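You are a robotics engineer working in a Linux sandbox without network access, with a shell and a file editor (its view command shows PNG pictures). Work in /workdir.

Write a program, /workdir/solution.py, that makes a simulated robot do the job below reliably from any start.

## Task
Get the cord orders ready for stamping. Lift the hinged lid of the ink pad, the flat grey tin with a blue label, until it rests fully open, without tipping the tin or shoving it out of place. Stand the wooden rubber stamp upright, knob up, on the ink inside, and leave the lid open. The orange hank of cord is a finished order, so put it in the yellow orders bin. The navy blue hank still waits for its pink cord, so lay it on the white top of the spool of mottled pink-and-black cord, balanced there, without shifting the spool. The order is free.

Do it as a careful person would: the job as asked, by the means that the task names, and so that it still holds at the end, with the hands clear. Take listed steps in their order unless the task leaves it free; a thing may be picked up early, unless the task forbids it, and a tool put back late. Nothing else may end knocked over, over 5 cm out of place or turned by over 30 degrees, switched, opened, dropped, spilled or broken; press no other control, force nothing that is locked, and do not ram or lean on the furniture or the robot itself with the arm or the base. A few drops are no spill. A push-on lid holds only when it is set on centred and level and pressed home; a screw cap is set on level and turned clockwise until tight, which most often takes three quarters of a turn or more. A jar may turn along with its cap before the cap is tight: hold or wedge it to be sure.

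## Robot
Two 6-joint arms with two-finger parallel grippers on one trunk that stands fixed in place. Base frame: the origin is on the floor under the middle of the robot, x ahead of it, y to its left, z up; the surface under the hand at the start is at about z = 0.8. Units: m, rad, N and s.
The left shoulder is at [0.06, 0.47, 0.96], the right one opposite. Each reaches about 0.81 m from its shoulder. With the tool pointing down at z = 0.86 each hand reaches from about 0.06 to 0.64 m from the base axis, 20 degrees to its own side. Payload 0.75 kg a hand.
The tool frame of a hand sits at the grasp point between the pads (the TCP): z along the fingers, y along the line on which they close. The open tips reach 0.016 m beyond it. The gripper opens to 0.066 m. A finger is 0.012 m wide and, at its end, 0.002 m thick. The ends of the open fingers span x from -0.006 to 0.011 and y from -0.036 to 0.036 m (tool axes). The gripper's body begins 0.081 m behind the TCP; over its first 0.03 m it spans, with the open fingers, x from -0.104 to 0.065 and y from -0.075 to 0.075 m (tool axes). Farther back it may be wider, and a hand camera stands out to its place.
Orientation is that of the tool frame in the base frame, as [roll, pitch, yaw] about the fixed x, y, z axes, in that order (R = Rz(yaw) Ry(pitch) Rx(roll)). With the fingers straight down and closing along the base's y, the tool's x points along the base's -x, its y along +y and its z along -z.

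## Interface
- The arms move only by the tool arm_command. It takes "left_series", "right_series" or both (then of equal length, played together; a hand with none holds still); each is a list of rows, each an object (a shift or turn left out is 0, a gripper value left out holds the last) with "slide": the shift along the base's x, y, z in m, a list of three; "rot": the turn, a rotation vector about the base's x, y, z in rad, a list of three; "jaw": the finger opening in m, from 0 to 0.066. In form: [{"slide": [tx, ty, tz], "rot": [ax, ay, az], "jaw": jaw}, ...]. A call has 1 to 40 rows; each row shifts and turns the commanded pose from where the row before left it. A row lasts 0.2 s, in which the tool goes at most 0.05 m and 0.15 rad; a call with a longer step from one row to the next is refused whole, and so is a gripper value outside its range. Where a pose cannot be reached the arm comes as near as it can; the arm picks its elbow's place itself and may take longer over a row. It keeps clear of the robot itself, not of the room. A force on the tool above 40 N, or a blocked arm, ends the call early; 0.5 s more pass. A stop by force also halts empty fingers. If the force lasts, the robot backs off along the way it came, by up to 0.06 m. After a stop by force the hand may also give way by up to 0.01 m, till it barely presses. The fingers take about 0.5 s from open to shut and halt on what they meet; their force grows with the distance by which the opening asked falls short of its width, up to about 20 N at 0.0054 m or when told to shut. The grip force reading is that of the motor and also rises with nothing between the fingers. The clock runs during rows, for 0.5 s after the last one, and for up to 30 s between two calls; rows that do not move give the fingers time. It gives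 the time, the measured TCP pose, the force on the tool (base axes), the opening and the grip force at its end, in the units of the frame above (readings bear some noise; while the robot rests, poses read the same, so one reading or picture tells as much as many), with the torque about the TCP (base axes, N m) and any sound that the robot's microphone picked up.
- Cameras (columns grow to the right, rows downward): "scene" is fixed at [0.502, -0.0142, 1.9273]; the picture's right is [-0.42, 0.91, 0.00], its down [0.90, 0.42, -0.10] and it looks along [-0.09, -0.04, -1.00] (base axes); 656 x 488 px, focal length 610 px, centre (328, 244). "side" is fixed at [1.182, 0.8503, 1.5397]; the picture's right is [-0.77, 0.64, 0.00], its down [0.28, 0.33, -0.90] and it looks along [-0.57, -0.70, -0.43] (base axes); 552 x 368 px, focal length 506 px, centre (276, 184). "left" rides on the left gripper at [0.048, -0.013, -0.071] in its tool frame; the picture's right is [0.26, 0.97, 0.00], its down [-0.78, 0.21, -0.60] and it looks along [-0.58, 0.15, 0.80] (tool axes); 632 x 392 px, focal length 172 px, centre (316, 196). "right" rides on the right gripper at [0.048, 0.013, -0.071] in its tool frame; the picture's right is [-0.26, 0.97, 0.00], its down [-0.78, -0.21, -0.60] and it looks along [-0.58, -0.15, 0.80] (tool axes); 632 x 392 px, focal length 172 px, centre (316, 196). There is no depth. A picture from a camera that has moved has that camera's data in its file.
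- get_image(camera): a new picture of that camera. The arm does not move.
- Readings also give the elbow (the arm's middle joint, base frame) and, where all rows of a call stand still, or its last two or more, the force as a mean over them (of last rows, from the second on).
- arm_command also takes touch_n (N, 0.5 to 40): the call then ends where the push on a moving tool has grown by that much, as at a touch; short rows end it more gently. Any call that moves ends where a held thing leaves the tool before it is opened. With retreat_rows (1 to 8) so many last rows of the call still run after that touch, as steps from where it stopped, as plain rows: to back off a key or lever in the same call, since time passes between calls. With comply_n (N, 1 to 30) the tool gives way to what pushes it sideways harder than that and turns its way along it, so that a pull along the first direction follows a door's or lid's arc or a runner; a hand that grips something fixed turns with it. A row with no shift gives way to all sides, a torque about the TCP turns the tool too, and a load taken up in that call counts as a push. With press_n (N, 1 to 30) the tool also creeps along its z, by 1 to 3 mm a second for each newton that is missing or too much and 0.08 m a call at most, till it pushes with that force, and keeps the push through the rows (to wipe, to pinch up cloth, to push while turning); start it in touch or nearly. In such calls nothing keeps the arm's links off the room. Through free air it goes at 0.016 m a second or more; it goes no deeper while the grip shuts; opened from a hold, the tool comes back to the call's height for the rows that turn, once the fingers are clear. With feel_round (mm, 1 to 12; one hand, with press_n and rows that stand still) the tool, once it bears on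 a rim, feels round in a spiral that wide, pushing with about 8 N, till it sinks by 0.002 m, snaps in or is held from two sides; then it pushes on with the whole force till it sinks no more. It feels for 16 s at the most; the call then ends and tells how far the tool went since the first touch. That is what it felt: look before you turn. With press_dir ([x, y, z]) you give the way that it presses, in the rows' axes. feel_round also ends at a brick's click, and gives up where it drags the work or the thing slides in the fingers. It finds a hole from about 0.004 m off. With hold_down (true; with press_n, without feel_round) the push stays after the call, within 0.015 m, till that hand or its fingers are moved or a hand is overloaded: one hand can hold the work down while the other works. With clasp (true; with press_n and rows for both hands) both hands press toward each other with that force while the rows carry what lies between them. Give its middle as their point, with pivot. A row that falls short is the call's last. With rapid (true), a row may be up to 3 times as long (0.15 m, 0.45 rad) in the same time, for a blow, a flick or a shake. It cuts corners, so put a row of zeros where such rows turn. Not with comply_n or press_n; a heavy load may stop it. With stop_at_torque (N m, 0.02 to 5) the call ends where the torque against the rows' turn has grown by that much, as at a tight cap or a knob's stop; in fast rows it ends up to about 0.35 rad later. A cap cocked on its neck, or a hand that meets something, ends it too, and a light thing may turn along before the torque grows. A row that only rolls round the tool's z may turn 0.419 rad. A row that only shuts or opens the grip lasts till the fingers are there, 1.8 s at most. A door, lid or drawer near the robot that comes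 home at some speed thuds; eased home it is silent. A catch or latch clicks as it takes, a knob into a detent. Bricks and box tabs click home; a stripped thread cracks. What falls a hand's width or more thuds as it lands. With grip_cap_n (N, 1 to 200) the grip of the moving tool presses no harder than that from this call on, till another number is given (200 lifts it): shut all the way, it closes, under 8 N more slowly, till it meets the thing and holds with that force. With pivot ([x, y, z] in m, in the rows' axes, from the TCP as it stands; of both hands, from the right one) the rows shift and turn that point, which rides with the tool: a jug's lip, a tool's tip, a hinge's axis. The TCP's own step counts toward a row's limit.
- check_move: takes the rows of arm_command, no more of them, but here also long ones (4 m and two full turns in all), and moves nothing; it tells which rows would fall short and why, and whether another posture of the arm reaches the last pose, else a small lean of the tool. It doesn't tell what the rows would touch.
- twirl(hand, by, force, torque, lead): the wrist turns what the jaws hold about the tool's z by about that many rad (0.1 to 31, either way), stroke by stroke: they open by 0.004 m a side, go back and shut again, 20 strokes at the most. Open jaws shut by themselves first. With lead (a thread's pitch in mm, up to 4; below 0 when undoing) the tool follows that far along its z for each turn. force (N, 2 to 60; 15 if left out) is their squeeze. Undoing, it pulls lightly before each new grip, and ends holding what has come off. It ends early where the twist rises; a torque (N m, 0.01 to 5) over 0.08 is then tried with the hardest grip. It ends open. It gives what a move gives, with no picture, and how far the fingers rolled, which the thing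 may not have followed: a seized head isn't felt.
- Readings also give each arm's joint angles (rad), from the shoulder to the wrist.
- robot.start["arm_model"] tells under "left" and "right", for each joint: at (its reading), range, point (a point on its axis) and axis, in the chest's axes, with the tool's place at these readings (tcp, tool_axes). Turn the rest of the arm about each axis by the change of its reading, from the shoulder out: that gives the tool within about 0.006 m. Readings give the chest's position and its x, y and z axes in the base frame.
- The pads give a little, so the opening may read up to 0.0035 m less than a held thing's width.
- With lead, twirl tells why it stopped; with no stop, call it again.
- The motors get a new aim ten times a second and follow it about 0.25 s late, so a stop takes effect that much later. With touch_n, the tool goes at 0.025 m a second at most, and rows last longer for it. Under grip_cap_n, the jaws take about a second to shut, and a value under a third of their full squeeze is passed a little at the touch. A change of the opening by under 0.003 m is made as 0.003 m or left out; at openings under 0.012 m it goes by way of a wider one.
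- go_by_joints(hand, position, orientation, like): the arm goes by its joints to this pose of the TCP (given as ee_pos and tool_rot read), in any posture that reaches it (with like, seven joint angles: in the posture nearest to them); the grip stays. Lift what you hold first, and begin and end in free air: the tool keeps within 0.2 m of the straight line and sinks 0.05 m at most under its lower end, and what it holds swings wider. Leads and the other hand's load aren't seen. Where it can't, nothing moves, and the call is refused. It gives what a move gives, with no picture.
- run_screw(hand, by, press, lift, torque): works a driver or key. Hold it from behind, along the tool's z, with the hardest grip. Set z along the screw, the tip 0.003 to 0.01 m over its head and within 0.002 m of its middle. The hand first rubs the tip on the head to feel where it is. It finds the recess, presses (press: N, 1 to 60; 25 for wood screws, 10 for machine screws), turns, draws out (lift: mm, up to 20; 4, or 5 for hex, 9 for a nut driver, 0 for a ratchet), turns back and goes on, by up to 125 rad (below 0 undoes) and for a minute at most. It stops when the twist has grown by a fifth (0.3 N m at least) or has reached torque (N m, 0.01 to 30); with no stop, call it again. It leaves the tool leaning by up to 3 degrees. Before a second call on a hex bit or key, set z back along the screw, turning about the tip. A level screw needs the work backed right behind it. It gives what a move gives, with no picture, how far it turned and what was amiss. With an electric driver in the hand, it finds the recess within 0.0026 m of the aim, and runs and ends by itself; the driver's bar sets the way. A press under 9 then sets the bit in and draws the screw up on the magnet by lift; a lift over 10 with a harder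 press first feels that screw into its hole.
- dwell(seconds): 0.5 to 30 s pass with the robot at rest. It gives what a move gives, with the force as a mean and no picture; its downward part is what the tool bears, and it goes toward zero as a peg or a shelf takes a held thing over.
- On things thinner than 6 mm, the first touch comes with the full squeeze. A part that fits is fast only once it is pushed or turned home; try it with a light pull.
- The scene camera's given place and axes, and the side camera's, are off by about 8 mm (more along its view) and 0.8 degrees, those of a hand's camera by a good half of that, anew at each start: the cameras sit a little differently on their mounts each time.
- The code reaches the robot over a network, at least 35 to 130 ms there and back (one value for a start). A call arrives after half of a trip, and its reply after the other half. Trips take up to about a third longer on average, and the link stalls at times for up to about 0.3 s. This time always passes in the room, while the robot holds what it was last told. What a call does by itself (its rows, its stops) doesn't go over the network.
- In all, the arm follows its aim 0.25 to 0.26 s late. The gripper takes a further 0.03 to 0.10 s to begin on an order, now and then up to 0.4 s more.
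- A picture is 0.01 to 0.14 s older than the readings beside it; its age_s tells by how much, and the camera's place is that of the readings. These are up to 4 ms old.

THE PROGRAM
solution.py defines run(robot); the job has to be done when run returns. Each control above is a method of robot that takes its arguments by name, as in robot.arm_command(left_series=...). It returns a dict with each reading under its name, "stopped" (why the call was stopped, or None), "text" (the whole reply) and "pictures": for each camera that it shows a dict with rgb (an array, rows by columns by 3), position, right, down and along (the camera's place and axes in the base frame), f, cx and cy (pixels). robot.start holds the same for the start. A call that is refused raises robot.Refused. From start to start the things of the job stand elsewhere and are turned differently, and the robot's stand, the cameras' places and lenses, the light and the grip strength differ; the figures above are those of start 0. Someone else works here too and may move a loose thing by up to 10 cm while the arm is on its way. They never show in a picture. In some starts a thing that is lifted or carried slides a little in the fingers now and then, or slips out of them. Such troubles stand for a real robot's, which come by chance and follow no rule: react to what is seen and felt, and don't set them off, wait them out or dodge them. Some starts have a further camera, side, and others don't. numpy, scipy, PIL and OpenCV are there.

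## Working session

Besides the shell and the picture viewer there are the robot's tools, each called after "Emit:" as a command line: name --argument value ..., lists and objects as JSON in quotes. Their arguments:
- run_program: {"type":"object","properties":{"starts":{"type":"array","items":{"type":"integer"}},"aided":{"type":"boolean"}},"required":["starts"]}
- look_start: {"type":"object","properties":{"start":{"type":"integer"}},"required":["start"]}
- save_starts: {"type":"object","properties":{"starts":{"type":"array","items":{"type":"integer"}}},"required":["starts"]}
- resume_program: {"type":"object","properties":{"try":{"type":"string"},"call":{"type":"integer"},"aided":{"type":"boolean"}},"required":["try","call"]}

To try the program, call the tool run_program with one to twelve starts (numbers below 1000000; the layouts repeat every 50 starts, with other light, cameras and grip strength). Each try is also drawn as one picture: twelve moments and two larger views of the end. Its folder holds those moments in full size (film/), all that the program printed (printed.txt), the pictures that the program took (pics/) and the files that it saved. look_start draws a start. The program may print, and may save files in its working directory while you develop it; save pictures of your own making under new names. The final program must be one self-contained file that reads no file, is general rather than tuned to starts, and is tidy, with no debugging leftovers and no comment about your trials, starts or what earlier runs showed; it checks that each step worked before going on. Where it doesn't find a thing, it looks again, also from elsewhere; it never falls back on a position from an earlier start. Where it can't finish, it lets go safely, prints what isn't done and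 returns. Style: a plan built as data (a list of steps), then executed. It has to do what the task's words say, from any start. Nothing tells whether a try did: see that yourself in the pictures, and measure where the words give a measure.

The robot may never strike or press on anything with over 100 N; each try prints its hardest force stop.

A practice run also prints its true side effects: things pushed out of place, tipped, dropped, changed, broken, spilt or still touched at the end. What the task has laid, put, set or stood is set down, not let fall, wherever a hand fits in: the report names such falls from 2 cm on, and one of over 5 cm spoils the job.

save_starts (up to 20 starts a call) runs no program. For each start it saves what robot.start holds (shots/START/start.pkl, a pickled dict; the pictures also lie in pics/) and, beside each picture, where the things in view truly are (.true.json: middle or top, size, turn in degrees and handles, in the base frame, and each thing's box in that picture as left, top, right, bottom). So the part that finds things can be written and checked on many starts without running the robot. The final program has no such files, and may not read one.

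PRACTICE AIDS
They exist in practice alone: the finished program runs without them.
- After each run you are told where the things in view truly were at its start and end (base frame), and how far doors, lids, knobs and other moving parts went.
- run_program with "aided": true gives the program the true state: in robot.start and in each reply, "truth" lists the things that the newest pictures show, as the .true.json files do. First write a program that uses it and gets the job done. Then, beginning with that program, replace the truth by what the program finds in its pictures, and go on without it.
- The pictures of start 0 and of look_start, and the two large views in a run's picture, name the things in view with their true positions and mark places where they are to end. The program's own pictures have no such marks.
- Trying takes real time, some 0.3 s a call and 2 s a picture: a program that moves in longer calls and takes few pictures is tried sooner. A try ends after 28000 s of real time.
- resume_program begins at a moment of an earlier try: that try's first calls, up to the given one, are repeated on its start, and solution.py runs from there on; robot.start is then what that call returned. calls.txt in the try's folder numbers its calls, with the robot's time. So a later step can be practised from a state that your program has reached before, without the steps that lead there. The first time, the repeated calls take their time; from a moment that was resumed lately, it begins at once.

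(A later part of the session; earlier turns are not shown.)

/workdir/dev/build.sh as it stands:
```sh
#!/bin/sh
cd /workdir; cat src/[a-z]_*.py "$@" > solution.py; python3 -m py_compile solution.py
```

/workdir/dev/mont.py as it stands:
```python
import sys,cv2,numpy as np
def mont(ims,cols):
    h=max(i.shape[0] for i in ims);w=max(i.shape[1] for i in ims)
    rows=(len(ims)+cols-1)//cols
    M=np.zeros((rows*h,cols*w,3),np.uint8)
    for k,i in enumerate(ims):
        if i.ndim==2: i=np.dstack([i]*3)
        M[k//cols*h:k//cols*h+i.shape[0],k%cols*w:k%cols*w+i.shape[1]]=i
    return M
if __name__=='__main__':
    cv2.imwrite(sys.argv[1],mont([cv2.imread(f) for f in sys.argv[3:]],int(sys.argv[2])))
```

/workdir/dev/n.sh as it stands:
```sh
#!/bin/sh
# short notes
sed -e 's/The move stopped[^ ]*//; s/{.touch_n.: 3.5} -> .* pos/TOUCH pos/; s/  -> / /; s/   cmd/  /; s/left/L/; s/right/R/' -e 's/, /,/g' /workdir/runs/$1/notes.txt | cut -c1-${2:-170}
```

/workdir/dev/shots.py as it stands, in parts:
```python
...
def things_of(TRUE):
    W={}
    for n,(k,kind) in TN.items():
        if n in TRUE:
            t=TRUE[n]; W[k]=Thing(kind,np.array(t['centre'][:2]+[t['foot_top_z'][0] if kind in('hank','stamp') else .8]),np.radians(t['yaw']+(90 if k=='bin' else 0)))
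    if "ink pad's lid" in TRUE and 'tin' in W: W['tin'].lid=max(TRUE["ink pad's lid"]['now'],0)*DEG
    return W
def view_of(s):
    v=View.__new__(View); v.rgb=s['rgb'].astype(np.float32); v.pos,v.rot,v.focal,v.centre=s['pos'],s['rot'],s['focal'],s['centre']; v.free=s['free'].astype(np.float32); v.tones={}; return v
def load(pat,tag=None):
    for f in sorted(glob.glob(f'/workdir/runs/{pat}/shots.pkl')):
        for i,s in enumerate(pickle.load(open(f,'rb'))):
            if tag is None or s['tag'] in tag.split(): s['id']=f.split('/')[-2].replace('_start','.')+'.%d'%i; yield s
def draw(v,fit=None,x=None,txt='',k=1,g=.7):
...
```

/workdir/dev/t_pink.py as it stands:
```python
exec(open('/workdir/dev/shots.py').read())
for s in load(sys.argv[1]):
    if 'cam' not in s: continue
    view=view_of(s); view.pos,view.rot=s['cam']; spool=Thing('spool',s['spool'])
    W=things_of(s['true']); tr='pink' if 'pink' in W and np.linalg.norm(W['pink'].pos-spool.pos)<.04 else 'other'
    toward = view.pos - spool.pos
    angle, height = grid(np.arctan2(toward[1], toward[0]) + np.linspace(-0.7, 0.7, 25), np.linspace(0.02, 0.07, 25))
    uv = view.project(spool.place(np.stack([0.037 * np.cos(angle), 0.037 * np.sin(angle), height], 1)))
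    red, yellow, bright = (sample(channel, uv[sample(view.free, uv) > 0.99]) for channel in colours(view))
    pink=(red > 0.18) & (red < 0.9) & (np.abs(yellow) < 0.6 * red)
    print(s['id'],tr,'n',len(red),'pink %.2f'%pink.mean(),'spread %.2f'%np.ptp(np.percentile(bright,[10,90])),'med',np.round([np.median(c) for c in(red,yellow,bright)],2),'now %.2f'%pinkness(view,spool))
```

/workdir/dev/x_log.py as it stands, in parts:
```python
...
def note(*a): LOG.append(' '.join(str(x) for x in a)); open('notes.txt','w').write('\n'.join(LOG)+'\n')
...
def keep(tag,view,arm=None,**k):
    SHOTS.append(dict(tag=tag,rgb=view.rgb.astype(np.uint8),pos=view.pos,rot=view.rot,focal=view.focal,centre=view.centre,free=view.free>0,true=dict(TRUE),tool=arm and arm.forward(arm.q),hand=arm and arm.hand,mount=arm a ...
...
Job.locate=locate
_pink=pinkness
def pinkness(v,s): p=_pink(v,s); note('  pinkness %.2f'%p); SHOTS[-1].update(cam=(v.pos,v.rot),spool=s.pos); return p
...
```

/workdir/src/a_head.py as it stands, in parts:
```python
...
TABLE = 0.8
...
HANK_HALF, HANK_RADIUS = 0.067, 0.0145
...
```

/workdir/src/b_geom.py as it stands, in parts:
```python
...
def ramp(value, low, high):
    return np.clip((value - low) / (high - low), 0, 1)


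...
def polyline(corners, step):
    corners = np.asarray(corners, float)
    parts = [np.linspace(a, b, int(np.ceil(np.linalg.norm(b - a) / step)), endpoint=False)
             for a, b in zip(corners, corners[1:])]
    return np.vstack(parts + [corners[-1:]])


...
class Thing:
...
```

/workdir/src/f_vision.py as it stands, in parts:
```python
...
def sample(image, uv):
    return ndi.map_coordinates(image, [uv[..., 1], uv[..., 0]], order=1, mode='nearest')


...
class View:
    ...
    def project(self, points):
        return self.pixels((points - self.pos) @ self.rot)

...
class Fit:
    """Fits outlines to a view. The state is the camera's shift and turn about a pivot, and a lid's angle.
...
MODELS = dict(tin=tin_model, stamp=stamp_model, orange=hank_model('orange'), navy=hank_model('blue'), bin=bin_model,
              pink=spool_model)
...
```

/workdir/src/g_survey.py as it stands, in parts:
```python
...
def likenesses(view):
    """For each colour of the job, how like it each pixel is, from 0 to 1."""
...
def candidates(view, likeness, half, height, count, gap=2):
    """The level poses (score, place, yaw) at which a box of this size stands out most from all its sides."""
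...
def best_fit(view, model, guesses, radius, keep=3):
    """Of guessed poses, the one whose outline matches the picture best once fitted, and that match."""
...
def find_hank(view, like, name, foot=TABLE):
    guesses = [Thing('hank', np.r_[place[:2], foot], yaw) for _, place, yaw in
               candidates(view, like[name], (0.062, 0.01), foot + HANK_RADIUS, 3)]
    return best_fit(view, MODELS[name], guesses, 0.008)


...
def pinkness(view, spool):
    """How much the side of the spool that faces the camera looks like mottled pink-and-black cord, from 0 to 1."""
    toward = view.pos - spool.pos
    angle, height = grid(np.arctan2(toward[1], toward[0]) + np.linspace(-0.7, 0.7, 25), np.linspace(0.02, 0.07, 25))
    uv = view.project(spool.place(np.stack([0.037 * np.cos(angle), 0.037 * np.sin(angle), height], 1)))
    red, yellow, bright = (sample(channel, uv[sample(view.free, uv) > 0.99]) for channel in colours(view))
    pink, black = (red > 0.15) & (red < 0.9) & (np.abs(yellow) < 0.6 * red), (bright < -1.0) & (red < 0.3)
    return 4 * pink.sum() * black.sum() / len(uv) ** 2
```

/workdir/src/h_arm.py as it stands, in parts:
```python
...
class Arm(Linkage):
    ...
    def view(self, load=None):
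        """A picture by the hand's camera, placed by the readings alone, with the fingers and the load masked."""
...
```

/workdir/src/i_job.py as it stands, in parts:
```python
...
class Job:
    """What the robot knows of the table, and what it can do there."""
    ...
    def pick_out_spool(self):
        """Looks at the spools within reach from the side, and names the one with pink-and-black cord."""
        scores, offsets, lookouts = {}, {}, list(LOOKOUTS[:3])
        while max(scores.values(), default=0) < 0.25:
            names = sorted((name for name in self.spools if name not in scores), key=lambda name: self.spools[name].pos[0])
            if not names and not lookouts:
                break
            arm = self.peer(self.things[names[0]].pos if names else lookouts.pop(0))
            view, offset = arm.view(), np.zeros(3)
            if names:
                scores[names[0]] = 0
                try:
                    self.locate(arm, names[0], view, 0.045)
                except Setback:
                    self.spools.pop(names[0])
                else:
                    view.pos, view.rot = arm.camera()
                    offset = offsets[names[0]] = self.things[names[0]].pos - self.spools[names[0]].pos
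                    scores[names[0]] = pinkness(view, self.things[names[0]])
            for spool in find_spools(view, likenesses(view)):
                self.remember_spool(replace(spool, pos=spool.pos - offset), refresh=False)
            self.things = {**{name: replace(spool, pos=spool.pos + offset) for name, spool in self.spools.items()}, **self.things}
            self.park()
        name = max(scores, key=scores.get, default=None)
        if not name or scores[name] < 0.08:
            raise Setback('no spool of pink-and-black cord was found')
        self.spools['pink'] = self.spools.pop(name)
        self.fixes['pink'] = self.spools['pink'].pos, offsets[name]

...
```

```bash
cd /workdir; python3 - <<'E'
def sub(f,a,b,n=1):
    s=open(f).read(); assert s.count(a)>=1,(f,a); open(f,'w').write(s.replace(a,b,n))
sub('src/g_survey.py','''    pink, black = (red > 0.15) & (red < 0.9) & (np.abs(yellow) < 0.6 * red), (bright < -1.0) & (red < 0.3)
    return 4 * pink.sum() * black.sum() / len(uv) ** 2
''','''    pink = (red > 0.18) & (red < 0.9) & (np.abs(yellow) < 0.6 * red)
    return pink.sum() / len(uv) * ramp(bright.std(), 0.1, 0.18) if pink.any() else 0.0


''')
sub('src/i_job.py','default=0) < 0.25','default=0) < 0.5')
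sub('src/i_job.py','scores[name] < 0.08','scores[name] < 0.15')
sub('dev/x_log.py','_pink=pinkness','''_hold=Job.check_hold
def check_hold(self,name,plan):
    v=plan.arm.view(); keep('held',v,plan.arm,held=name,grasp=(plan.grasp.pos,plan.grasp.rot),rise=plan.arm.rise,twist=plan.arm.twist)
    note('  held#%d w%.4f'%(len(SHOTS)-1,plan.arm.width)); _hold(self,name,plan)
Job.check_hold=check_hold
_pink=pinkness''')
E
python3 dev/t_pink.py '011*'; sh dev/build.sh dev/x_log.py
```

```text
011.26.1 pink n 625 pink 0.97 spread 0.65 med [ 0.38  0.05 -0.86] now 0.97
011.33.1 pink n 625 pink 0.85 spread 0.76 med [ 0.29 -0.03 -0.63] now 0.85
011.4.1 pink n 625 pink 0.95 spread 0.80 med [ 0.34  0.08 -0.56] now 0.95
011.4.2 other n 625 pink 0.00 spread 0.31 med [ 0.09  0.15 -0.18] now 0.00
011.6.1 pink n 625 pink 0.82 spread 0.65 med [ 0.28  0.03 -0.62] now 0.82
011.6.2 other n 625 pink 0.00 spread 0.30 med [ 0.1   0.13 -0.25] now 0.00
```

Emit:
run_program --starts '[2,5,7,10,11,12,13,14]' --aided true

```text
start 2: the program ran to its end; ended at 529 s after 320 calls; force stops 0; side effects: none; picture: runs/012_start2/film.png
truly, at the start (base frame, m): ink pad's lid middle [0.302, 0.12, 0.818], turned to -0.0 degrees (shut 0.0, open 130.0); rubber stamp middle [0.411, 0.128, 0.839], turned 118.0 degrees; ink pad middle [0.297, 0.12, 0.808], turned 86.0 degrees; orange hank of cord middle [0.326, -0.109, 0.815], turned -84.0 degrees; order bin middle [0.535, -0.163, 0.862], turned 87.0 degrees; navy blue hank of cord middle [0.371, 0.338, 0.815], turned -71.0 degrees; pink camouflage cord spool middle [0.584, 0.137, 0.859], turned 93.0 degrees; pink camouflage cord end middle [0.531, 0.156, 0.804]; white cord spool middle [0.597, 0.266, 0.856], turned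 -90.0 degrees
truly, at the end (base frame, m): ink pad's lid middle [0.22, 0.132, 0.851], turned to 125.8 degrees (shut 0.0, open 130.0); rubber stamp middle [0.283, 0.132, 0.853], turned 85.0 degrees; ink pad middle [0.281, 0.127, 0.808], turned 86.0 degrees; orange hank of cord middle [0.537, -0.089, 0.819], turned -13.0 degrees; order bin middle [0.575, -0.072, 0.862], turned 77.0 degrees; navy blue hank of cord middle [0.581, 0.141, 0.93], turned 174.0 degrees; pink camouflage cord spool middle [0.584, 0.137, 0.859], turned 93.0 degrees; scale's gram and metre key middle [0.563, -0.441, 0.838], slid to -0.0 (shut 0.0, open 0.004); scale's ZERO key middle [0.563, -0.413, 0.838], slid to -0.0 (shut 0.0, open 0.004); scale's ON key middle [0.563, -0.385, 0.838], slid to -0.0 (shut 0.0, open 0.004); sealer's switch middle [0.582, -0.654, 0.858], slid to 0.0 (shut 0.0, open 0.016)
truly, parts that move: ink pad's lid turns from 0 (shut) to 130 (open) degrees: -0 at the start, -0 to 125.8 on the way, 125.8 at the end; scale's gram and metre key slides from 0 (shut) to 4 (open) mm: -0 at the start, -0 to -0 on the way, -0 at the end; scale's ZERO key slides from 0 (shut) to 4 (open) mm: -0 at the start, -0 to -0 on the way, -0 at the end; scale's ON key slides from 0 (shut) to 4 (open) mm: -0 at the start, -0 to -0 on the way, -0 at the end; scale pan slides from -2 (shut) to 8 (open) mm: -0 at the start, -0 to -0 on the way, -0 at the end; sealer's switch slides from 0 (shut) to 16 (open) mm: 0 at the start, 0 to 0 on the way, 0 at the end
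Setback: the bin is not where it was seen
Setback: no way to put the orange down was found
Setback: no way to put the orange down was found
Setback: no way to put the orange down was found
All done.

start 5: the program ran to its end; ended at 334 s after 158 calls; force stops 0; side effects: none; picture: runs/012_start5/film.png
truly, at the start (base frame, m): ink pad's lid middle [0.393, -0.078, 0.818], turned to -0.0 degrees (shut 0.0, open 130.0); rubber stamp middle [0.443, 0.049, 0.839], turned 15.0 degrees; ink pad middle [0.394, -0.083, 0.808], turned -169.0 degrees; orange hank of cord middle [0.331, -0.211, 0.815], turned 138.0 degrees; order bin middle [0.584, -0.202, 0.862], turned -179.0 degrees; navy blue hank of cord middle [0.493, 0.289, 0.815], turned 53.0 degrees; pink camouflage cord spool middle [0.619, 0.031, 0.859], turned -89.0 degrees
truly, at the end (base frame, m): ink pad's lid middle [0.408, -0.153, 0.849], turned to 130.0 degrees (shut 0.0, open 130.0); rubber stamp middle [0.392, -0.083, 0.853], turned 11.0 degrees; ink pad middle [0.399, -0.091, 0.808], turned -172.0 degrees; orange hank of cord middle [0.583, -0.216, 0.819], turned 90.0 degrees; order bin middle [0.585, -0.202, 0.863], turned -179.0 degrees; navy blue hank of cord middle [0.616, 0.036, 0.93], turned -27.0 degrees; pink camouflage cord spool middle [0.62, 0.031, 0.859], turned -89.0 degrees
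truly, parts that move: ink pad's lid turns from 0 (shut) to 130 (open) degrees: -0 at the start, -0 to 130 on the way, 130 at the end; scale's ON key slides from 0 (shut) to 4 (open) mm: -0 at the start, -0 to -0 on the way, -0 at the end; scale's ZERO key slides from 0 (shut) to 4 (open) mm: -0 at the start, -0 to -0 on the way, -0 at the end; scale's gram and metre key slides from 0 (shut) to 4 (open) mm: -0 at the start, -0 to -0 on the way, -0 at the end; scale pan slides from -2 (shut) to 8 (open) mm: -0 at the start, -0 to -0 on the way, -0 at the end
Setback: no way to carry the orange was found
Setback: no way to carry the orange was found
Setback: no way to carry the orange was found
Setback: no way to carry the orange was found
Setback: no way to carry the orange was found
Not done: the orange hank lies in the yellow bin

start 7: the program ran to its end; ended at 251 s after 142 calls; force stops 0; side effects: none; picture: runs/012_start7/film.png
truly, at the start (base frame, m): ink pad's lid middle [0.294, 0.002, 0.818], turned to -0.0 degrees (shut 0.0, open 130.0); rubber stamp middle [0.5, 0.177, 0.839], turned -15.0 degrees; ink pad middle [0.299, 0.004, 0.808], turned -70.0 degrees; orange hank of cord middle [0.457, -0.141, 0.815], turned 175.0 degrees; order bin middle [0.55, -0.28, 0.862], turned -90.0 degrees; navy blue hank of cord middle [0.359, 0.236, 0.815], turned -143.0 degrees; pink camouflage cord spool middle [0.579, 0.038, 0.859], turned -51.0 degrees; white cord spool middle [0.597, 0.166, 0.856], turned -90.0 degrees
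truly, at the end (base frame, m): ink pad's lid middle [0.429, 0.086, 0.849], turned to 130.0 degrees (shut 0.0, open 130.0); rubber stamp middle [0.364, 0.061, 0.853], turned -68.0 degrees; ink pad middle [0.371, 0.062, 0.808], turned -68.0 degrees; orange hank of cord middle [0.548, -0.284, 0.819], turned -165.0 degrees; order bin middle [0.55, -0.28, 0.863], turned -90.0 degrees; navy blue hank of cord middle [0.581, 0.038, 0.93], turned 137.0 degrees; pink camouflage cord spool middle [0.579, 0.038, 0.859], turned -51.0 degrees; scale's ON key middle [0.563, -0.485, 0.838], slid to -0.0 (shut 0.0, open 0.004); scale's ZERO key middle [0.563, -0.513, 0.838], slid to -0.0 (shut 0.0, open 0.004); scale's gram and metre key middle [0.563, -0.541, 0.838], slid to -0.0 (shut 0.0, open 0.004)
truly, parts that move: ink pad's lid turns from 0 (shut) to 130 (open) degrees: -0 at the start, -0 to 130 on the way, 130 at the end; scale's ON key slides from 0 (shut) to 4 (open) mm: -0 at the start, -0 to -0 on the way, -0 at the end; scale's ZERO key slides from 0 (shut) to 4 (open) mm: -0 at the start, -0 to -0 on the way, -0 at the end; scale's gram and metre key slides from 0 (shut) to 4 (open) mm: -0 at the start, -0 to -0 on the way, -0 at the end; scale pan slides from -2 (shut) to 8 (open) mm: -0 at the start, -0 to -0 on the way, -0 at the end
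Setback: the tin is not where it was seen
All done.

start 10: the program ran to its end; ended at 213 s after 130 calls; force stops 0; side effects: none; picture: runs/012_start10/film.png
truly, at the start (base frame, m): ink pad's lid middle [0.454, 0.1, 0.818], turned to -0.0 degrees (shut 0.0, open 130.0); rubber stamp middle [0.401, 0.192, 0.839], turned -2.0 degrees; ink pad middle [0.449, 0.098, 0.808], turned 105.0 degrees; orange hank of cord middle [0.434, -0.018, 0.815], turned 20.0 degrees; order bin middle [0.631, -0.173, 0.862], turned -99.0 degrees; navy blue hank of cord middle [0.371, 0.365, 0.815], turned -44.0 degrees; pink camouflage cord spool middle [0.6, 0.06, 0.859], turned -34.0 degrees; white cord spool middle [0.647, 0.266, 0.856], turned -90.0 degrees
truly, at the end (base frame, m): ink pad's lid middle [0.381, 0.082, 0.85], turned to 126.3 degrees (shut 0.0, open 130.0); rubber stamp middle [0.443, 0.094, 0.853], turned -76.0 degrees; ink pad middle [0.441, 0.096, 0.808], turned 104.0 degrees; orange hank of cord middle [0.598, -0.175, 0.819], turned -10.0 degrees; order bin middle [0.631, -0.173, 0.863], turned -99.0 degrees; navy blue hank of cord middle [0.602, 0.06, 0.93], turned -41.0 degrees; pink camouflage cord spool middle [0.6, 0.06, 0.859], turned -34.0 degrees
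truly, parts that move: ink pad's lid turns from 0 (shut) to 130 (open) degrees: -0 at the start, -0 to 126.3 on the way, 126.3 at the end; scale's ON key slides from 0 (shut) to 4 (open) mm: -0 at the start, -0 to -0 on the way, -0 at the end; scale's ZERO key slides from 0 (shut) to 4 (open) mm: -0 at the start, -0 to -0 on the way, -0 at the end; scale pan slides from -2 (shut) to 8 (open) mm: -0 at the start, -0 to -0 on the way, -0 at the end; scale's gram and metre key slides from 0 (shut) to 4 (open) mm: -0 at the start, -0 to -0 on the way, -0 at the end
All done.

start 11: the program ran to its end; ended at 215 s after 119 calls; force stops 0; side effects: none; picture: runs/012_start11/film.png
truly, at the start (base frame, m): ink pad's lid middle [0.303, 0.037, 0.818], turned to -0.0 degrees (shut 0.0, open 130.0); rubber stamp middle [0.424, 0.122, 0.839], turned 96.0 degrees; ink pad middle [0.308, 0.035, 0.808], turned -115.0 degrees; orange hank of cord middle [0.34, -0.102, 0.815], turned 17.0 degrees; order bin middle [0.58, -0.252, 0.862], turned -2.0 degrees; navy blue hank of cord middle [0.393, 0.335, 0.815], turned 56.0 degrees; pink camouflage cord spool middle [0.573, -0.011, 0.859], turned 173.0 degrees; pink camouflage cord end middle [0.545, -0.06, 0.804]; white cord spool middle [0.597, 0.166, 0.856], turned -90.0 degrees
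truly, at the end (base frame, m): ink pad's lid middle [0.368, 0.007, 0.849], turned to 130.0 degrees (shut 0.0, open 130.0); rubber stamp middle [0.305, 0.038, 0.853], turned 65.0 degrees; ink pad middle [0.311, 0.034, 0.808], turned -115.0 degrees; orange hank of cord middle [0.576, -0.262, 0.819], turned -95.0 degrees; order bin middle [0.581, -0.252, 0.863], turned -2.0 degrees; navy blue hank of cord middle [0.571, -0.01, 0.93], turned -40.0 degrees; pink camouflage cord spool middle [0.573, -0.011, 0.859], turned 173.0 degrees; scale's ON key middle [0.563, -0.485, 0.838], slid to -0.0 (shut 0.0, open 0.004); scale's ZERO key middle [0.563, -0.513, 0.838], slid to -0.0 (shut 0.0, open 0.004); scale's gram and metre key middle [0.563, -0.541, 0.838], slid to -0.0 (shut 0.0, open 0.004)
truly, parts that move: ink pad's lid turns from 0 (shut) to 130 (open) degrees: -0 at the start, -0 to 130 on the way, 130 at the end; scale's ON key slides from 0 (shut) to 4 (open) mm: -0 at the start, -0 to -0 on the way, -0 at the end; scale's ZERO key slides from 0 (shut) to 4 (open) mm: -0 at the start, -0 to -0 on the way, -0 at the end; scale's gram and metre key slides from 0 (shut) to 4 (open) mm: -0 at the start, -0 to -0 on the way, -0 at the end; scale pan slides from -2 (shut) to 8 (open) mm: -0 at the start, -0 to -0 on the way, -0 at the end
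All done.

start 12: the program ran to its end; ended at 216 s after 120 calls; force stops 0; side effects: none; picture: runs/012_start12/film.png
truly, at the start (base frame, m): ink pad's lid middle [0.333, -0.009, 0.818], turned to -0.0 degrees (shut 0.0, open 130.0); rubber stamp middle [0.412, 0.156, 0.839], turned 167.0 degrees; ink pad middle [0.338, -0.009, 0.808], turned -84.0 degrees; orange hank of cord middle [0.388, -0.183, 0.815], turned -1.0 degrees; order bin middle [0.626, -0.187, 0.862], turned -105.0 degrees; navy blue hank of cord middle [0.3, 0.178, 0.815], turned 43.0 degrees; pink camouflage cord spool middle [0.555, 0.057, 0.859], turned 83.0 degrees; pink camouflage cord end middle [0.507, 0.086, 0.804]; white cord spool middle [0.597, 0.216, 0.856], turned -90.0 degrees
truly, at the end (base frame, m): ink pad's lid middle [0.404, -0.002, 0.849], turned to 130.0 degrees (shut 0.0, open 130.0); rubber stamp middle [0.337, -0.005, 0.853], turned 95.0 degrees; ink pad middle [0.341, -0.008, 0.808], turned -85.0 degrees; orange hank of cord middle [0.592, -0.179, 0.819], turned -15.0 degrees; order bin middle [0.626, -0.187, 0.863], turned -105.0 degrees; navy blue hank of cord middle [0.559, 0.056, 0.93], turned -44.0 degrees; pink camouflage cord spool middle [0.555, 0.057, 0.859], turned 83.0 degrees; scale's ZERO key middle [0.563, -0.463, 0.838], slid to -0.0 (shut 0.0, open 0.004); scale's gram and metre key middle [0.563, -0.491, 0.838], slid to -0.0 (shut 0.0, open 0.004); scale's ON key middle [0.563, -0.435, 0.838], slid to -0.0 (shut 0.0, open 0.004)
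truly, parts that move: ink pad's lid turns from 0 (shut) to 130 (open) degrees: -0 at the start, -0 to 130 on the way, 130 at the end; scale's ZERO key slides from 0 (shut) to 4 (open) mm: -0 at the start, -0 to -0 on the way, -0 at the end; scale's gram and metre key slides from 0 (shut) to 4 (open) mm: -0 at the start, -0 to -0 on the way, -0 at the end; scale's ON key slides from 0 (shut) to 4 (open) mm: -0 at the start, -0 to -0 on the way, -0 at the end; scale pan slides from -2 (shut) to 8 (open) mm: -0 at the start, -0 to -0 on the way, -0 at the end
All done.

start 13: the program ran to its end; ended at 235 s after 126 calls; force stops 0; side effects: none; picture: runs/012_start13/film.png
truly, at the start (base frame, m): ink pad's lid middle [0.34, 0.014, 0.818], turned to -0.0 degrees (shut 0.0, open 130.0); rubber stamp middle [0.365, 0.312, 0.839], turned -180.0 degrees; ink pad middle [0.338, 0.019, 0.808], turned 24.0 degrees; orange hank of cord middle [0.285, -0.094, 0.815], turned 18.0 degrees; order bin middle [0.55, -0.23, 0.862], turned -90.0 degrees; navy blue hank of cord middle [0.476, 0.357, 0.815], turned -95.0 degrees; pink camouflage cord spool middle [0.547, 0.022, 0.859], turned 22.0 degrees; white cord spool middle [0.597, 0.216, 0.856], turned -90.0 degrees; pink camouflage cord end middle [0.549, 0.078, 0.804]
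truly, at the end (base frame, m): ink pad's lid middle [0.311, 0.082, 0.849], turned to 130.0 degrees (shut 0.0, open 130.0); rubber stamp middle [0.339, 0.021, 0.853], turned -157.0 degrees; ink pad middle [0.336, 0.024, 0.808], turned 24.0 degrees; orange hank of cord middle [0.541, -0.228, 0.819], turned -1.0 degrees; order bin middle [0.55, -0.229, 0.863], turned -90.0 degrees; navy blue hank of cord middle [0.543, 0.023, 0.93], turned -39.0 degrees; pink camouflage cord spool middle [0.547, 0.022, 0.859], turned 22.0 degrees; scale's ZERO key middle [0.563, -0.463, 0.838], slid to -0.0 (shut 0.0, open 0.004); scale's gram and metre key middle [0.563, -0.491, 0.838], slid to -0.0 (shut 0.0, open 0.004); scale's ON key middle [0.563, -0.435, 0.838], slid to -0.0 (shut 0.0, open 0.004)
truly, parts that move: ink pad's lid turns from 0 (shut) to 130 (open) degrees: -0 at the start, -0 to 130 on the way, 130 at the end; scale's ZERO key slides from 0 (shut) to 4 (open) mm: -0 at the start, -0 to -0 on the way, -0 at the end; scale's gram and metre key slides from 0 (shut) to 4 (open) mm: -0 at the start, -0 to -0 on the way, -0 at the end; scale's ON key slides from 0 (shut) to 4 (open) mm: -0 at the start, -0 to -0 on the way, -0 at the end; scale pan slides from -2 (shut) to 8 (open) mm: -0 at the start, -0 to -0 on the way, -0 at the end
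Setback: the navy is not where it was seen
All done.

start 14: the program ran to its end; ended at 219 s after 127 calls; force stops 0; side effects: none; picture: runs/012_start14/film.png
truly, at the start (base frame, m): ink pad's lid middle [0.396, -0.013, 0.818], turned to -0.0 degrees (shut 0.0, open 130.0); rubber stamp middle [0.44, 0.164, 0.839], turned -88.0 degrees; ink pad middle [0.395, -0.008, 0.808], turned 13.0 degrees; orange hank of cord middle [0.399, -0.187, 0.815], turned -116.0 degrees; order bin middle [0.621, -0.236, 0.862], turned -94.0 degrees; navy blue hank of cord middle [0.472, 0.39, 0.815], turned -20.0 degrees; pink camouflage cord spool middle [0.561, 0.081, 0.859], turned 115.0 degrees; pink camouflage cord end middle [0.505, 0.08, 0.804]; white cord spool middle [0.597, 0.216, 0.856], turned -90.0 degrees
truly, at the end (base frame, m): ink pad's lid middle [0.379, 0.058, 0.849], turned to 130.0 degrees (shut 0.0, open 130.0); rubber stamp middle [0.39, -0.002, 0.853], turned -168.0 degrees; ink pad middle [0.393, -0.003, 0.808], turned 13.0 degrees; orange hank of cord middle [0.591, -0.233, 0.819], turned -3.0 degrees; order bin middle [0.623, -0.235, 0.863], turned -94.0 degrees; navy blue hank of cord middle [0.559, 0.078, 0.93], turned 162.0 degrees; pink camouflage cord spool middle [0.562, 0.08, 0.859], turned 115.0 degrees; scale's ZERO key middle [0.563, -0.463, 0.838], slid to -0.0 (shut 0.0, open 0.004); scale's gram and metre key middle [0.563, -0.491, 0.838], slid to -0.0 (shut 0.0, open 0.004); scale's ON key middle [0.563, -0.435, 0.838], slid to -0.0 (shut 0.0, open 0.004)
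truly, parts that move: ink pad's lid turns from 0 (shut) to 130 (open) degrees: -0 at the start, -0 to 130 on the way, 130 at the end; scale's ZERO key slides from 0 (shut) to 4 (open) mm: -0 at the start, -0 to -0 on the way, -0 at the end; scale's gram and metre key slides from 0 (shut) to 4 (open) mm: -0 at the start, -0 to -0 on the way, -0 at the end; scale's ON key slides from 0 (shut) to 4 (open) mm: -0 at the start, -0 to -0 on the way, -0 at the end; scale pan slides from -2 (shut) to 8 (open) mm: -0 at the start, -0 to -0 on the way, -0 at the end
All done.
```

```bash
cd /workdir; sh dev/n.sh 012_start2 | head -90; echo; sh dev/n.sh 012_start5 | head -32
```

```text
survey#0 t14 ti(297,120,808)-2+7 st(411,128,839)-4+6 or(326,-109,815)-4+7 na(371,338,815)-1+6 bi(535,-163,862)-6+4 pink? lid 0/-0.0 S2
== the spool of pink-and-black cord is picked out
  look#1 l spool 1 [0 5 4] [-1  2  1  0] q1.00 n280 w0.0660
  pinkness 0.92
survey#2 t27 ti(297,120,808)-2+2 st(411,128,839)-4+1 or(326,-109,815)-4+2 na(371,338,815)+0+1 bi(535,-163,862)-6-1 pi(584,137,859)-3-2 lid 0/-0.0 S2
== the orange hank lies in the yellow bin
  look#3 r orange [-2 18 -2] [1 0 3 0] q0.86 n284 w0.0660
  look#4 r orange [-3 -1 -3] [1 0 3 0] q0.76 n416 w0.0660
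   R 0.052  pos [0.324,-0.1071,0.8572] w 0.0519 F [-9.7,-15.8,1.9] 
   R -1 TOUCH pos [0.3236,-0.1126,0.8259] w 0.0519 F [4.8,7.2,-2.0] 
   R -1 TOUCH pos [0.3259,-0.108,0.8223] w 0.0519 F [-3.7,-4.9,-1.0] 
   R 0  pos [0.3251,-0.1079,0.8254] w 0.0198 F [-0.5,-2.6,-1.6] 
  held#5 w0.0198
  look#6 r bin [-1 -7 -2] [-1  0  0  0] q0.00 n324 w0.0198
SETBACK the bin is not where it was seen
  held#7 w0.0198
   R -1 TOUCH pos [0.3227,-0.112,0.829] w 0.0198 F [-4.6,-7.9,-2.3] 
   R 0.056  pos [0.3228,-0.1113,0.8288] w 0.0558 F [5.1,9.9,-0.2] 
survey#8 t91 ti(297,120,808)-2+2 st(411,128,839)-4+1 or(321,-114,815)-3+2 na(371,338,815)-1+1 bi(575,-73,862)-6-1 pi(584,137,859)-3-2 lid 0/-0.0 S2
== the orange hank lies in the yellow bin
  look#9 r orange [ 1 17 -5] [0 0 2 0] q0.91 n432 w0.0657
  look#10 r orange [-4  0 -3] [-1  0  2  0] q0.83 n468 w0.0657
   R 0.052  pos [0.3169,-0.1141,0.8644] w 0.0516 F [9.6,12.2,-4.3] 
   R -1 TOUCH pos [0.3193,-0.1155,0.8298] w 0.0516 F [0.8,1.6,-2.2] 
   R -1 TOUCH pos [0.3174,-0.1148,0.8216] w 0.0516 F [-1.3,-1.4,-0.8] 
   R 0  pos [0.323,-0.1087,0.8273] w 0.0198 F [3.8,4.3,0.1] 
  held#11 w0.0198
  look#12 r bin [-22   0  10] [-1 -6  2  0] q1.00 n504 w0.0198
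SETBACK no way to put the orange down was found
  held#13 w0.0198
   R -1 TOUCH pos [0.3396,-0.1119,0.8288] w 0.0198 F [1.5,1.3,-0.2] 
   R 0.056  pos [0.3313,-0.1128,0.8269] w 0.0513 F [-9.5,-6.4,23.8] 
survey#14 t156 ti(297,120,808)-2+2 st(411,128,839)-4+1 or(334,-119,815)-3+2 na(371,338,815)+0+1 bi(575,-73,862)-6-1 pi(584,137,859)-3-2 lid 0/-0.0 S2
== the orange hank lies in the yellow bin
  look#15 r orange [-4 19  3] [ 2 -1  3  0] q0.84 n328 w0.0657
  look#16 r orange [-3 -1  2] [ 2 -1  4  0] q0.82 n452 w0.0657
   R 0.052  pos [0.3343,-0.156,0.855] w 0.0516 F [8.3,10.1,-4.2] 
   R -1 TOUCH pos [0.3403,-0.1538,0.8197] w 0.0516 F [4.0,6.6,1.3] 
   R 0  pos [0.342,-0.1497,0.8224] w 0.0204 F [-8.3,-10.7,0.8] 
  held#17 w0.0204
  look#18 r bin [-16   0   9] [-2 -6  2  0] q0.98 n508 w0.0204
SETBACK no way to put the orange down was found
  held#19 w0.0204
   R -1 TOUCH pos [0.3542,-0.1527,0.8246] w 0.0204 F [-2.2,-2.6,-2.1] 
   R 0.056  pos [0.3582,-0.1515,0.819] w 0.0558 F [-4.1,-6.3,6.6] 
survey#20 t220 ti(297,120,808)-2+2 st(411,128,839)-4+1 or(350,-122,815)-4+2 na(371,338,815)-1+1 bi(575,-73,862)-6-1 pi(584,137,859)-3-2 lid 0/-0.0 S2
== the orange hank lies in the yellow bin
  look#21 r orange [-3 19  3] [ 1 -1  3  0] q0.84 n344 w0.0660
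  look#22 r orange [-4  0  2] [ 2 -1  4  0] q0.84 n468 w0.0660
   R 0.052  pos [0.3514,-0.1517,0.8568] w 0.0519 F [-5.3,-6.7,1.7] 
   R -1 TOUCH pos [0.3527,-0.1572,0.8195] w 0.0522 F [-2.4,-2.1,-0.4] 
   R 0  pos [0.3549,-0.155,0.824] w 0.0204 F [3.9,5.0,0.8] 
  held#23 w0.0204
  look#24 r bin [-18  -2   8] [-1 -6  2  0] q0.99 n500 w0.0204
SETBACK no way to put the orange down was found
  held#25 w0.0204
   R -1 TOUCH pos [0.3723,-0.1503,0.8337] w 0.0204 F [-1.8,-1.6,-3.0] 
   R -1 TOUCH pos [0.3733,-0.1525,0.8245] w 0.0204 F [-5.2,-5.8,-0.7] 
   R 0.056  pos [0.376,-0.154,0.8195] w 0.0543 F [3.4,0.2,9.1] 
survey#26 t286 ti(297,120,808)-2+2 st(411,128,839)-4+1 or(368,-120,815)-4+1 na(371,338,815)-1+1 bi(575,-73,862)-6-1 pi(584,137,859)-3-2 lid 0/-0.0 S2
== the orange hank lies in the yellow bin
  look#27 r orange [-7 19  0] [ 2 -3  4  0] q0.84 n404 w0.0660
  look#28 r orange [ 2  3 -2] [-1 -2  4  0] q0.81 n476 w0.0660
   R 0.052  pos [0.3676,-0.1146,0.8585] w 0.0519 F [-7.2,-11.1,1.9] 
   R -1 TOUCH pos [0.3646,-0.1205,0.8213] w 0.0519 F [-4.7,-7.9,-0.9] 
   R 0  pos [0.366,-0.1182,0.8254] w 0.0204 F [6.6,9.6,-0.3] 
  held#29 w0.0204
  look#30 r bin [-2 -9  4] [-3 -7  3  0] q0.83 n360 w0.0204
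  held#31 w0.0204
   R -1 TOUCH pos [0.5292,-0.0774,0.8809] w 0.0204 F [-19.5,-16.9,-3.9] 
   R -1 TOUCH pos [0.5291,-0.0772,0.8689] w 0.0204 F [-12.2,-11.6,-5.0] 
   R -1 TOUCH pos [0.5292,-0.0758,0.861] w 0.0204 F [-8.7,-6.6,-2.0] 
   R 0.03  pos [0.5314,-0.0743,0.8665] w 0.0303 F [4.9,4.2,3.3] 
survey#32 t349 ti(297,120,808)-2+2 st(411,128,839)-4+1 or(537,-89,819)-5+0T90 na(371,338,815)+0+1 bi(575,-72,862)-5-2 pi(584,137,859)-3-2 lid 0/-0.0 S2
== the navy hank lies on the pink spool
  look#33 l navy [-6  2 -6] [-1  0  3  0] q0.69 n376 w0.0660
  look#34 l navy [ 0  1 -5] [-2  0  3  0] q0.63 n468 w0.0660
   L 0.052  pos [0.3777,0.334,0.8548] w 0.0519 F [-3.6,2.6,2.1] 
   L -1 TOUCH pos [0.378,0.3305,0.8168] w 0.0519 F [0.8,-1.3,-0.8] 
   L 0  pos [0.3775,0.3314,0.8218] w 0.0195 F [2.4,-0.9,-0.2] 
  held#35 w0.0195
  look#36 l pink [ 4 -3 -2] [ 0  2 -1  0] q1.00 n216 w0.0195
  held#37 w0.0195
   L -1 TOUCH pos [0.5775,0.1345,0.9368] w 0.0195 F [-9.5,7.9,-3.0] 
   L 0.056  pos [0.5757,0.1345,0.9364] w 0.0564 F [-13.2,9.6,-3.8] 
survey#38 t400 ti(297,120,808)-2+2 st(411,128,839)-4+1 or(537,-89,819)-5+0T90 na(581,141,930)-2-3 bi(575,-72,862)-5-1 pi(584,137,859)-3-2 lid 0/-0.0 S2
== the ink pad's lid rests fully open
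  look#39 l tin [-5  4  2] [-1  1  3  0] q1.00 n860 w0.0660
  look#40 l tin [1 1 3] [-1  2  3  0] q0.96 n976 w0.0660
   L 0.046  pos [0.3525,0.1097,0.8548] w 0.0459 F [1.9,-1.6,-5.8] 

survey#0 t14 ti(394,-83,808)+22+5 st(443,49,839)+22+2 or(331,-211,815)+23+8 na(493,289,815)+24-3 bi(584,-202,862)+15+3 pink? lid 0/-0.0 S2
== the spool of pink-and-black cord is picked out
  look#1 l spool 1 [21  6 -1] [-1  2  0  0] q0.94 n324 w0.0659
  pinkness 0.75
survey#2 t31 ti(394,-83,808)+1+0 st(443,49,839)+1-4 or(331,-211,815)+2+3 na(493,289,815)+3-9 bi(584,-202,862)-6-3 pi(619,31,859)-4-5 lid 0/-0.0 S2
== the orange hank lies in the yellow bin
  look#3 r orange [1 8 2] [ 1  0 -2  0] q0.81 n364 w0.0659
  look#4 r orange [ 0 -4  2] [ 4 -1 -2  0] q0.75 n404 w0.0659
   R 0.052  pos [0.3419,-0.2289,0.8525] w 0.0521 F [1.7,1.9,3.9] 
   R -1 TOUCH pos [0.3421,-0.224,0.8163] w 0.0521 F [-8.4,-4.8,-1.8] 
   R 0  pos [0.3442,-0.2231,0.8195] w 0.0191 F [6.3,3.1,-0.7] 
  held#5 w0.0191
  look#6 r bin [-8  0  2] [3 1 0 0] q0.99 n340 w0.0191
  held#7 w0.0191
   R -1 TOUCH pos [0.5807,-0.2221,0.8601] w 0.0191 F [-16.7,-8.0,-4.2] 
   R -1 TOUCH pos [0.5836,-0.223,0.8511] w 0.0191 F [28.2,13.5,6.4] 
   R 0.03  pos [0.5833,-0.2232,0.851] w 0.03 F [25.1,12.7,5.4] 
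survey#8 t87 ti(394,-83,808)+1+0 st(443,49,839)+1-4 orange? na(493,289,815)+3-9 bi(585,-202,863)-7-3 pi(619,31,859)-4-5 lid 0/-0.0 S2
== the orange hank lies in the yellow bin
SETBACK no way to carry the orange was found
survey#10 t107 ti(394,-83,808)+1+0 st(443,49,839)+1-4 orange? na(493,289,815)+3-9 bi(585,-202,863)-7-3 pi(619,31,859)-4-5 lid 0/-0.0 S2
== the orange hank lies in the yellow bin
SETBACK no way to carry the orange was found
survey#12 t127 ti(394,-83,808)+1+0 st(443,49,839)+1-3 orange? na(493,289,815)+3-9 bi(585,-202,863)-7-3 pi(619,31,859)-4-5 lid 0/-0.0 S2
== the orange hank lies in the yellow bin
SETBACK no way to carry the orange was found
survey#14 t147 ti(394,-83,808)+1+0 st(443,49,839)+1-4 orange? na(493,289,815)+3-9 bi(585,-202,863)-7-3 pi(619,31,859)-4-5 lid 0/-0.0 S2
== the orange hank lies in the yellow bin
SETBACK no way to carry the orange was found
survey#16 t168 ti(394,-83,808)+1+0 st(443,49,839)+1-3 orange? na(493,289,815)+3-9 bi(585,-202,863)-7-3 pi(619,31,859)-4-5 lid 0/-0.0 S2
== the orange hank lies in the yellow bin
SETBACK no way to carry the orange was found
```

```bash
cd /workdir; cat > /tmp/a.py <<'E'
exec(open('/workdir/dev/shots.py').read())
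S=list(load('012_start5')); s=S[8]; v=view_of(s); like=likenesses(v)
print(find_hank(v,like,'orange'), candidates(v,like['orange'],(0.062,.01),TABLE+HANK_RADIUS,3))
u=v.project(np.array([.6,-.2,.85])).astype(int)
def crop(im): return cv2.resize(im[u[1]-70:u[1]+70,u[0]-80:u[0]+80],None,fx=3,fy=3,interpolation=cv2.INTER_CUBIC)
a=crop(v.rgb[...,::-1].astype(np.uint8)); b=crop(cv2.cvtColor((255*like['orange']).astype(np.uint8),cv2.COLOR_GRAY2BGR))
cv2.imwrite('/tmp/v.png',np.hstack([a,b]))
E
python3 /tmp/a.py; sh dev/n.sh 012_start2 | tail -32
```

```text
(np.float64(0.283208429813385), Thing(kind='hank', pos=array([ 0.607, -0.214,  0.8  ]), yaw=np.float64(1.7084781291230633), lid=0.0)) [(np.float32(0.46622425), array([ 0.604, -0.213,  0.815]), np.float64(1.7016960206944713)), (np.float32(0.2815486), array([ 0.598, -0.263,  0.815]), np.float64(1.1780972450961724)), (np.float32(0.19092524), array([ 0.633, -0.286,  0.815]), np.float64(2.4870941840919194))]
   L -1 TOUCH pos [0.378,0.3305,0.8168] w 0.0519 F [0.8,-1.3,-0.8] 
   L 0  pos [0.3775,0.3314,0.8218] w 0.0195 F [2.4,-0.9,-0.2] 
  held#35 w0.0195
  look#36 l pink [ 4 -3 -2] [ 0  2 -1  0] q1.00 n216 w0.0195
  held#37 w0.0195
   L -1 TOUCH pos [0.5775,0.1345,0.9368] w 0.0195 F [-9.5,7.9,-3.0] 
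   L 0.056  pos [0.5757,0.1345,0.9364] w 0.0564 F [-13.2,9.6,-3.8] 
survey#38 t400 ti(297,120,808)-2+2 st(411,128,839)-4+1 or(537,-89,819)-5+0T90 na(581,141,930)-2-3 bi(575,-72,862)-5-1 pi(584,137,859)-3-2 lid 0/-0.0 S2
== the ink pad's lid rests fully open
  look#39 l tin [-5  4  2] [-1  1  3  0] q1.00 n860 w0.0660
  look#40 l tin [1 1 3] [-1  2  3  0] q0.96 n976 w0.0660
   L 0.046  pos [0.3525,0.1097,0.8548] w 0.0459 F [1.9,-1.6,-5.8] 
  look#41 l tin [1 1 1] [-1  2  3  0] q0.83 n1084 w0.0459
   L 0 {'grip_cap_n': 4} ->  pos [0.3521,0.1071,0.8264] w 0.0294 F [7.5,-9.3,-0.9] 
   L 0.046 {'grip_cap_n': 200} ->  pos [0.3377,0.118,0.8542] w 0.0456 F [7.1,-7.9,-5.8] 
survey#42 t442 ti(288,125,808)-2+2 st(411,128,839)-4+1 or(537,-89,819)-5+0T90 na(581,141,930)-2-3 bi(575,-72,862)-5-1 pi(584,137,859)-3-2 lid 19/19.7 S2
== the ink pad's lid rests fully open
  look#43 l tin [-3  3  3] [-1  2  3 21] q0.83 n740 w0.0657
  look#44 l tin [0 1 3] [ 0  1  3 21] q0.84 n932 w0.0657
  look#45 l tin [0 0 4] [ 0  0  3 22] q0.83 n1020 w0.0657
survey#46 t485 ti(281,127,808)-1+1 st(411,128,839)-4+1 or(537,-89,819)-5+0T90 na(581,141,930)-2-3 bi(575,-72,862)-5-1 pi(584,137,859)-3-2 lid 134/124.8 S2
== the stamp stands on the ink
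  look#47 l stamp [-7  2  1] [-1 -1  3  0] q0.88 n232 w0.0657
  look#48 l stamp [0 0 1] [ 1 -2  3  0] q0.85 n264 w0.0657
   L 0.052  pos [0.4119,0.1261,0.8942] w 0.0516 F [7.2,-7.7,-3.8] 
   L 0  pos [0.4122,0.1259,0.8565] w 0.027 F [4.1,-3.9,0.4] 
  held#49 w0.0270
  look#50 l tin [6 3 3] [ -1   4   2 134] q0.82 n540 w0.0270
  held#51 w0.0267
   L -1 TOUCH pos [0.2806,0.1269,0.8726] w 0.0267 F [-0.1,1.4,-1.7] 
   L 0.05  pos [0.2787,0.1289,0.8726] w 0.0498 F [-3.0,4.4,-1.8] 
survey#52 t528 ti(281,127,808)-2+2 st(283,132,853)-5+3 or(537,-89,819)-5+0T90 na(581,141,930)-3-3 bi(575,-72,862)-5-2 pi(584,137,859)-3-2 lid 131/125.8 S2
```

View /tmp/v.png

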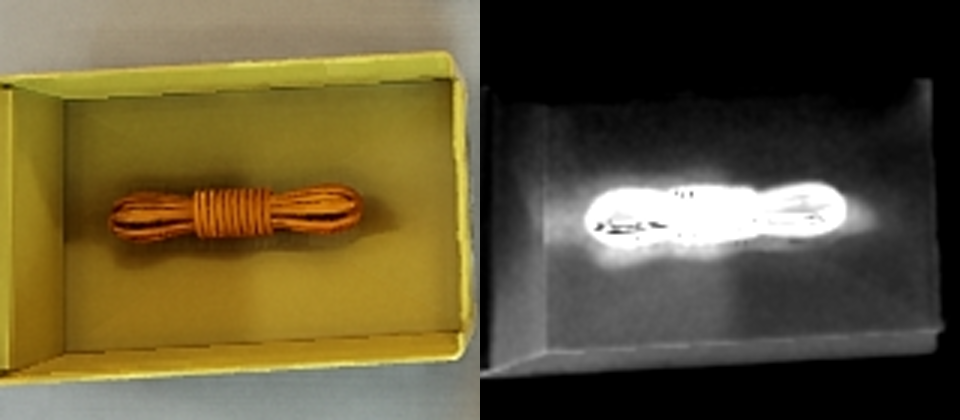

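```bash
cd /workdir; cat > dev/v_held.py <<'E'
exec(open('/workdir/dev/shots.py').read())
ims=[]; S=[s for s in load(sys.argv[1],'held') if s['held'] in sys.argv[2]][int(sys.argv[3])::int(sys.argv[4])][:9]
for s in S:
    v=view_of(s); v.pos,v.rot=s['mount']; gp,gr=s['grasp']; v.pos,v.rot=gp+gr@v.pos,gr@v.rot
    fit=Fit(v,MODELS[s['held']],Thing('x',np.zeros(3)),gp)
    ims.append(cv2.resize(draw(v,fit,np.zeros(7),s['id']),None,fx=.75,fy=.75,interpolation=cv2.INTER_AREA))
while len(ims)%3: ims.append(ims[0]*0)
cv2.imwrite('/tmp/v.png',np.vstack([np.hstack(ims[i:i+3]) for i in range(0,len(ims),3)]))
E
python3 dev/v_held.py '012_start1*' 'orange navy stamp' 1 2 && cp /tmp/v.png /tmp/v1.png
```

```text
(no output)
```

View /tmp/v1.png

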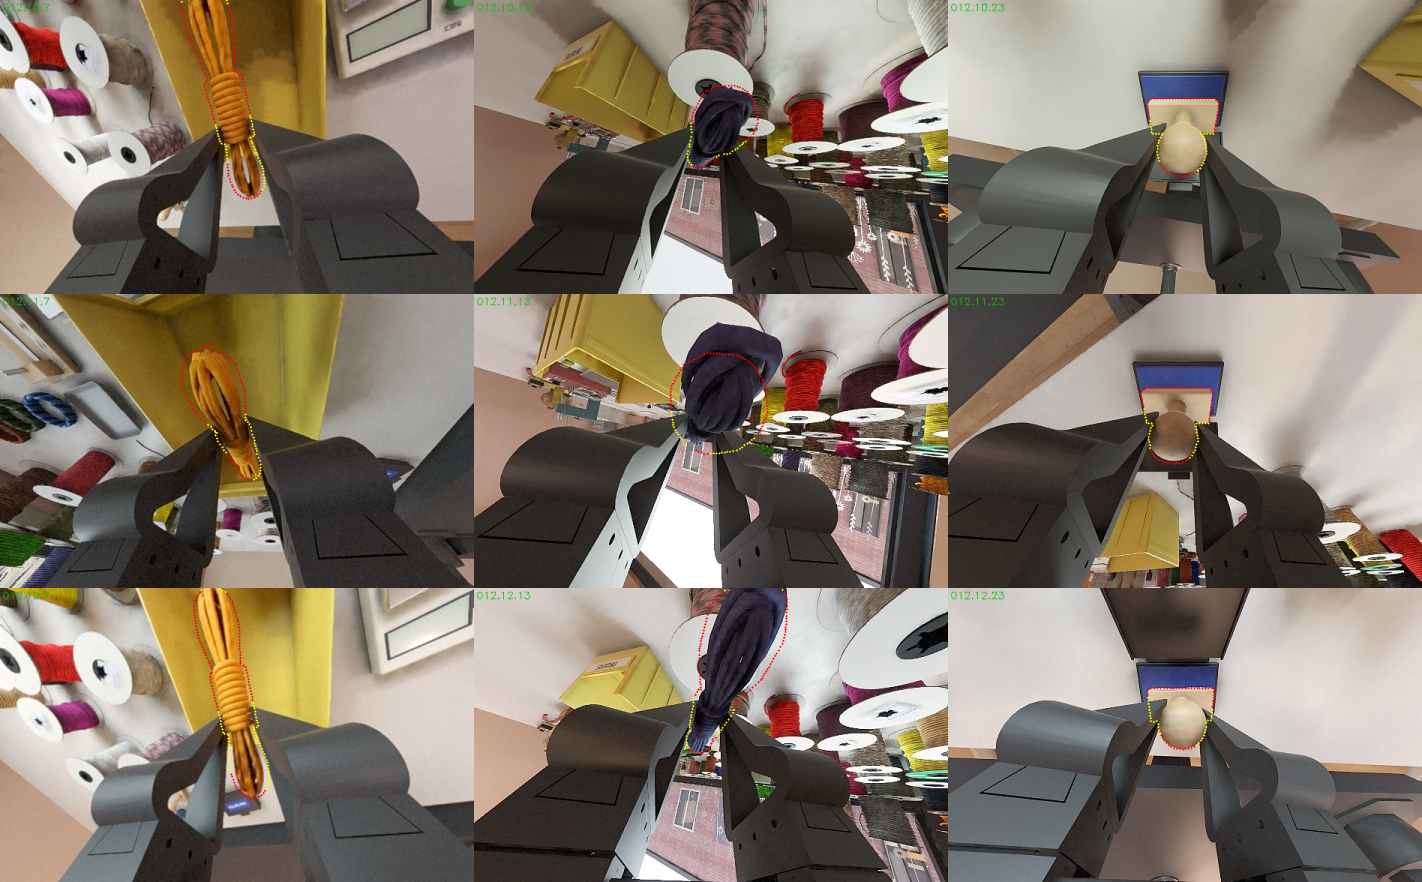

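```bash
cd /workdir; cat > dev/t_hank.py <<'E'
exec(open('/workdir/dev/shots.py').read())
# match and core likeness of right and wrong hank candidates in the scene shots
R={(n,k):[] for n in('orange','navy') for k in(0,1)}
for s in load(sys.argv[1],'scene'):
    v=view_of(s); like=likenesses(v); W=things_of(s['true'])
    for name in('orange','navy'):
        if name not in W: continue
        foot=.918 if W[name].pos[2]>.9 else .8
        for _,place,yaw in candidates(v,like[name],(0.062,0.01),foot+HANK_RADIUS,3):
            m,t=best_fit(v,MODELS[name],[Thing('hank',np.r_[place[:2],foot],yaw)],0.008)
            if t is None: continue
            core=sample(like[name],v.project(t.place(polyline([[-.055,0,.02],[.055,0,.02]],.004)))).mean()
            R[name,int(np.linalg.norm(t.pos[:2]-W[name].pos[:2])<.035)].append((round(m,2),round(float(core),2),s['id']))
for k,r in R.items():
    r.sort(key=lambda e:(e[0]+e[1])*(1 if k[1] else -1)); print(k,len(r),[(float(a),b,c) for a,b,c in r[:7]])
E
python3 dev/t_hank.py '012*'
```

```text
('orange', 0) 109 [(0.4, 0.85, '012.14.8'), (0.4, 0.85, '012.14.14'), (0.4, 0.85, '012.14.18'), (0.48, 0.74, '012.13.0'), (0.48, 0.71, '012.14.2'), (0.5, 0.67, '012.11.0'), (0.5, 0.67, '012.11.2')]
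('orange', 1) 86 [(0.08, 0.6, '012.5.15'), (0.02, 0.67, '012.5.11'), (0.15, 0.62, '012.13.8'), (0.12, 0.65, '012.5.13'), (0.05, 0.75, '012.5.17'), (0.16, 0.66, '012.12.14'), (0.24, 0.61, '012.13.2')]
('navy', 0) 108 [(0.51, 0.74, '012.12.0'), (0.51, 0.74, '012.12.2'), (0.49, 0.74, '012.12.8'), (0.44, 0.76, '012.2.8'), (0.44, 0.76, '012.2.20'), (0.44, 0.76, '012.2.26'), (0.44, 0.75, '012.2.0')]
('navy', 1) 72 [(0.34, 0.68, '012.7.14'), (0.34, 0.68, '012.7.17'), (0.37, 0.67, '012.12.14'), (0.4, 0.69, '012.11.2'), (0.4, 0.69, '012.11.8'), (0.41, 0.69, '012.13.16'), (0.41, 0.69, '012.13.20')]
```

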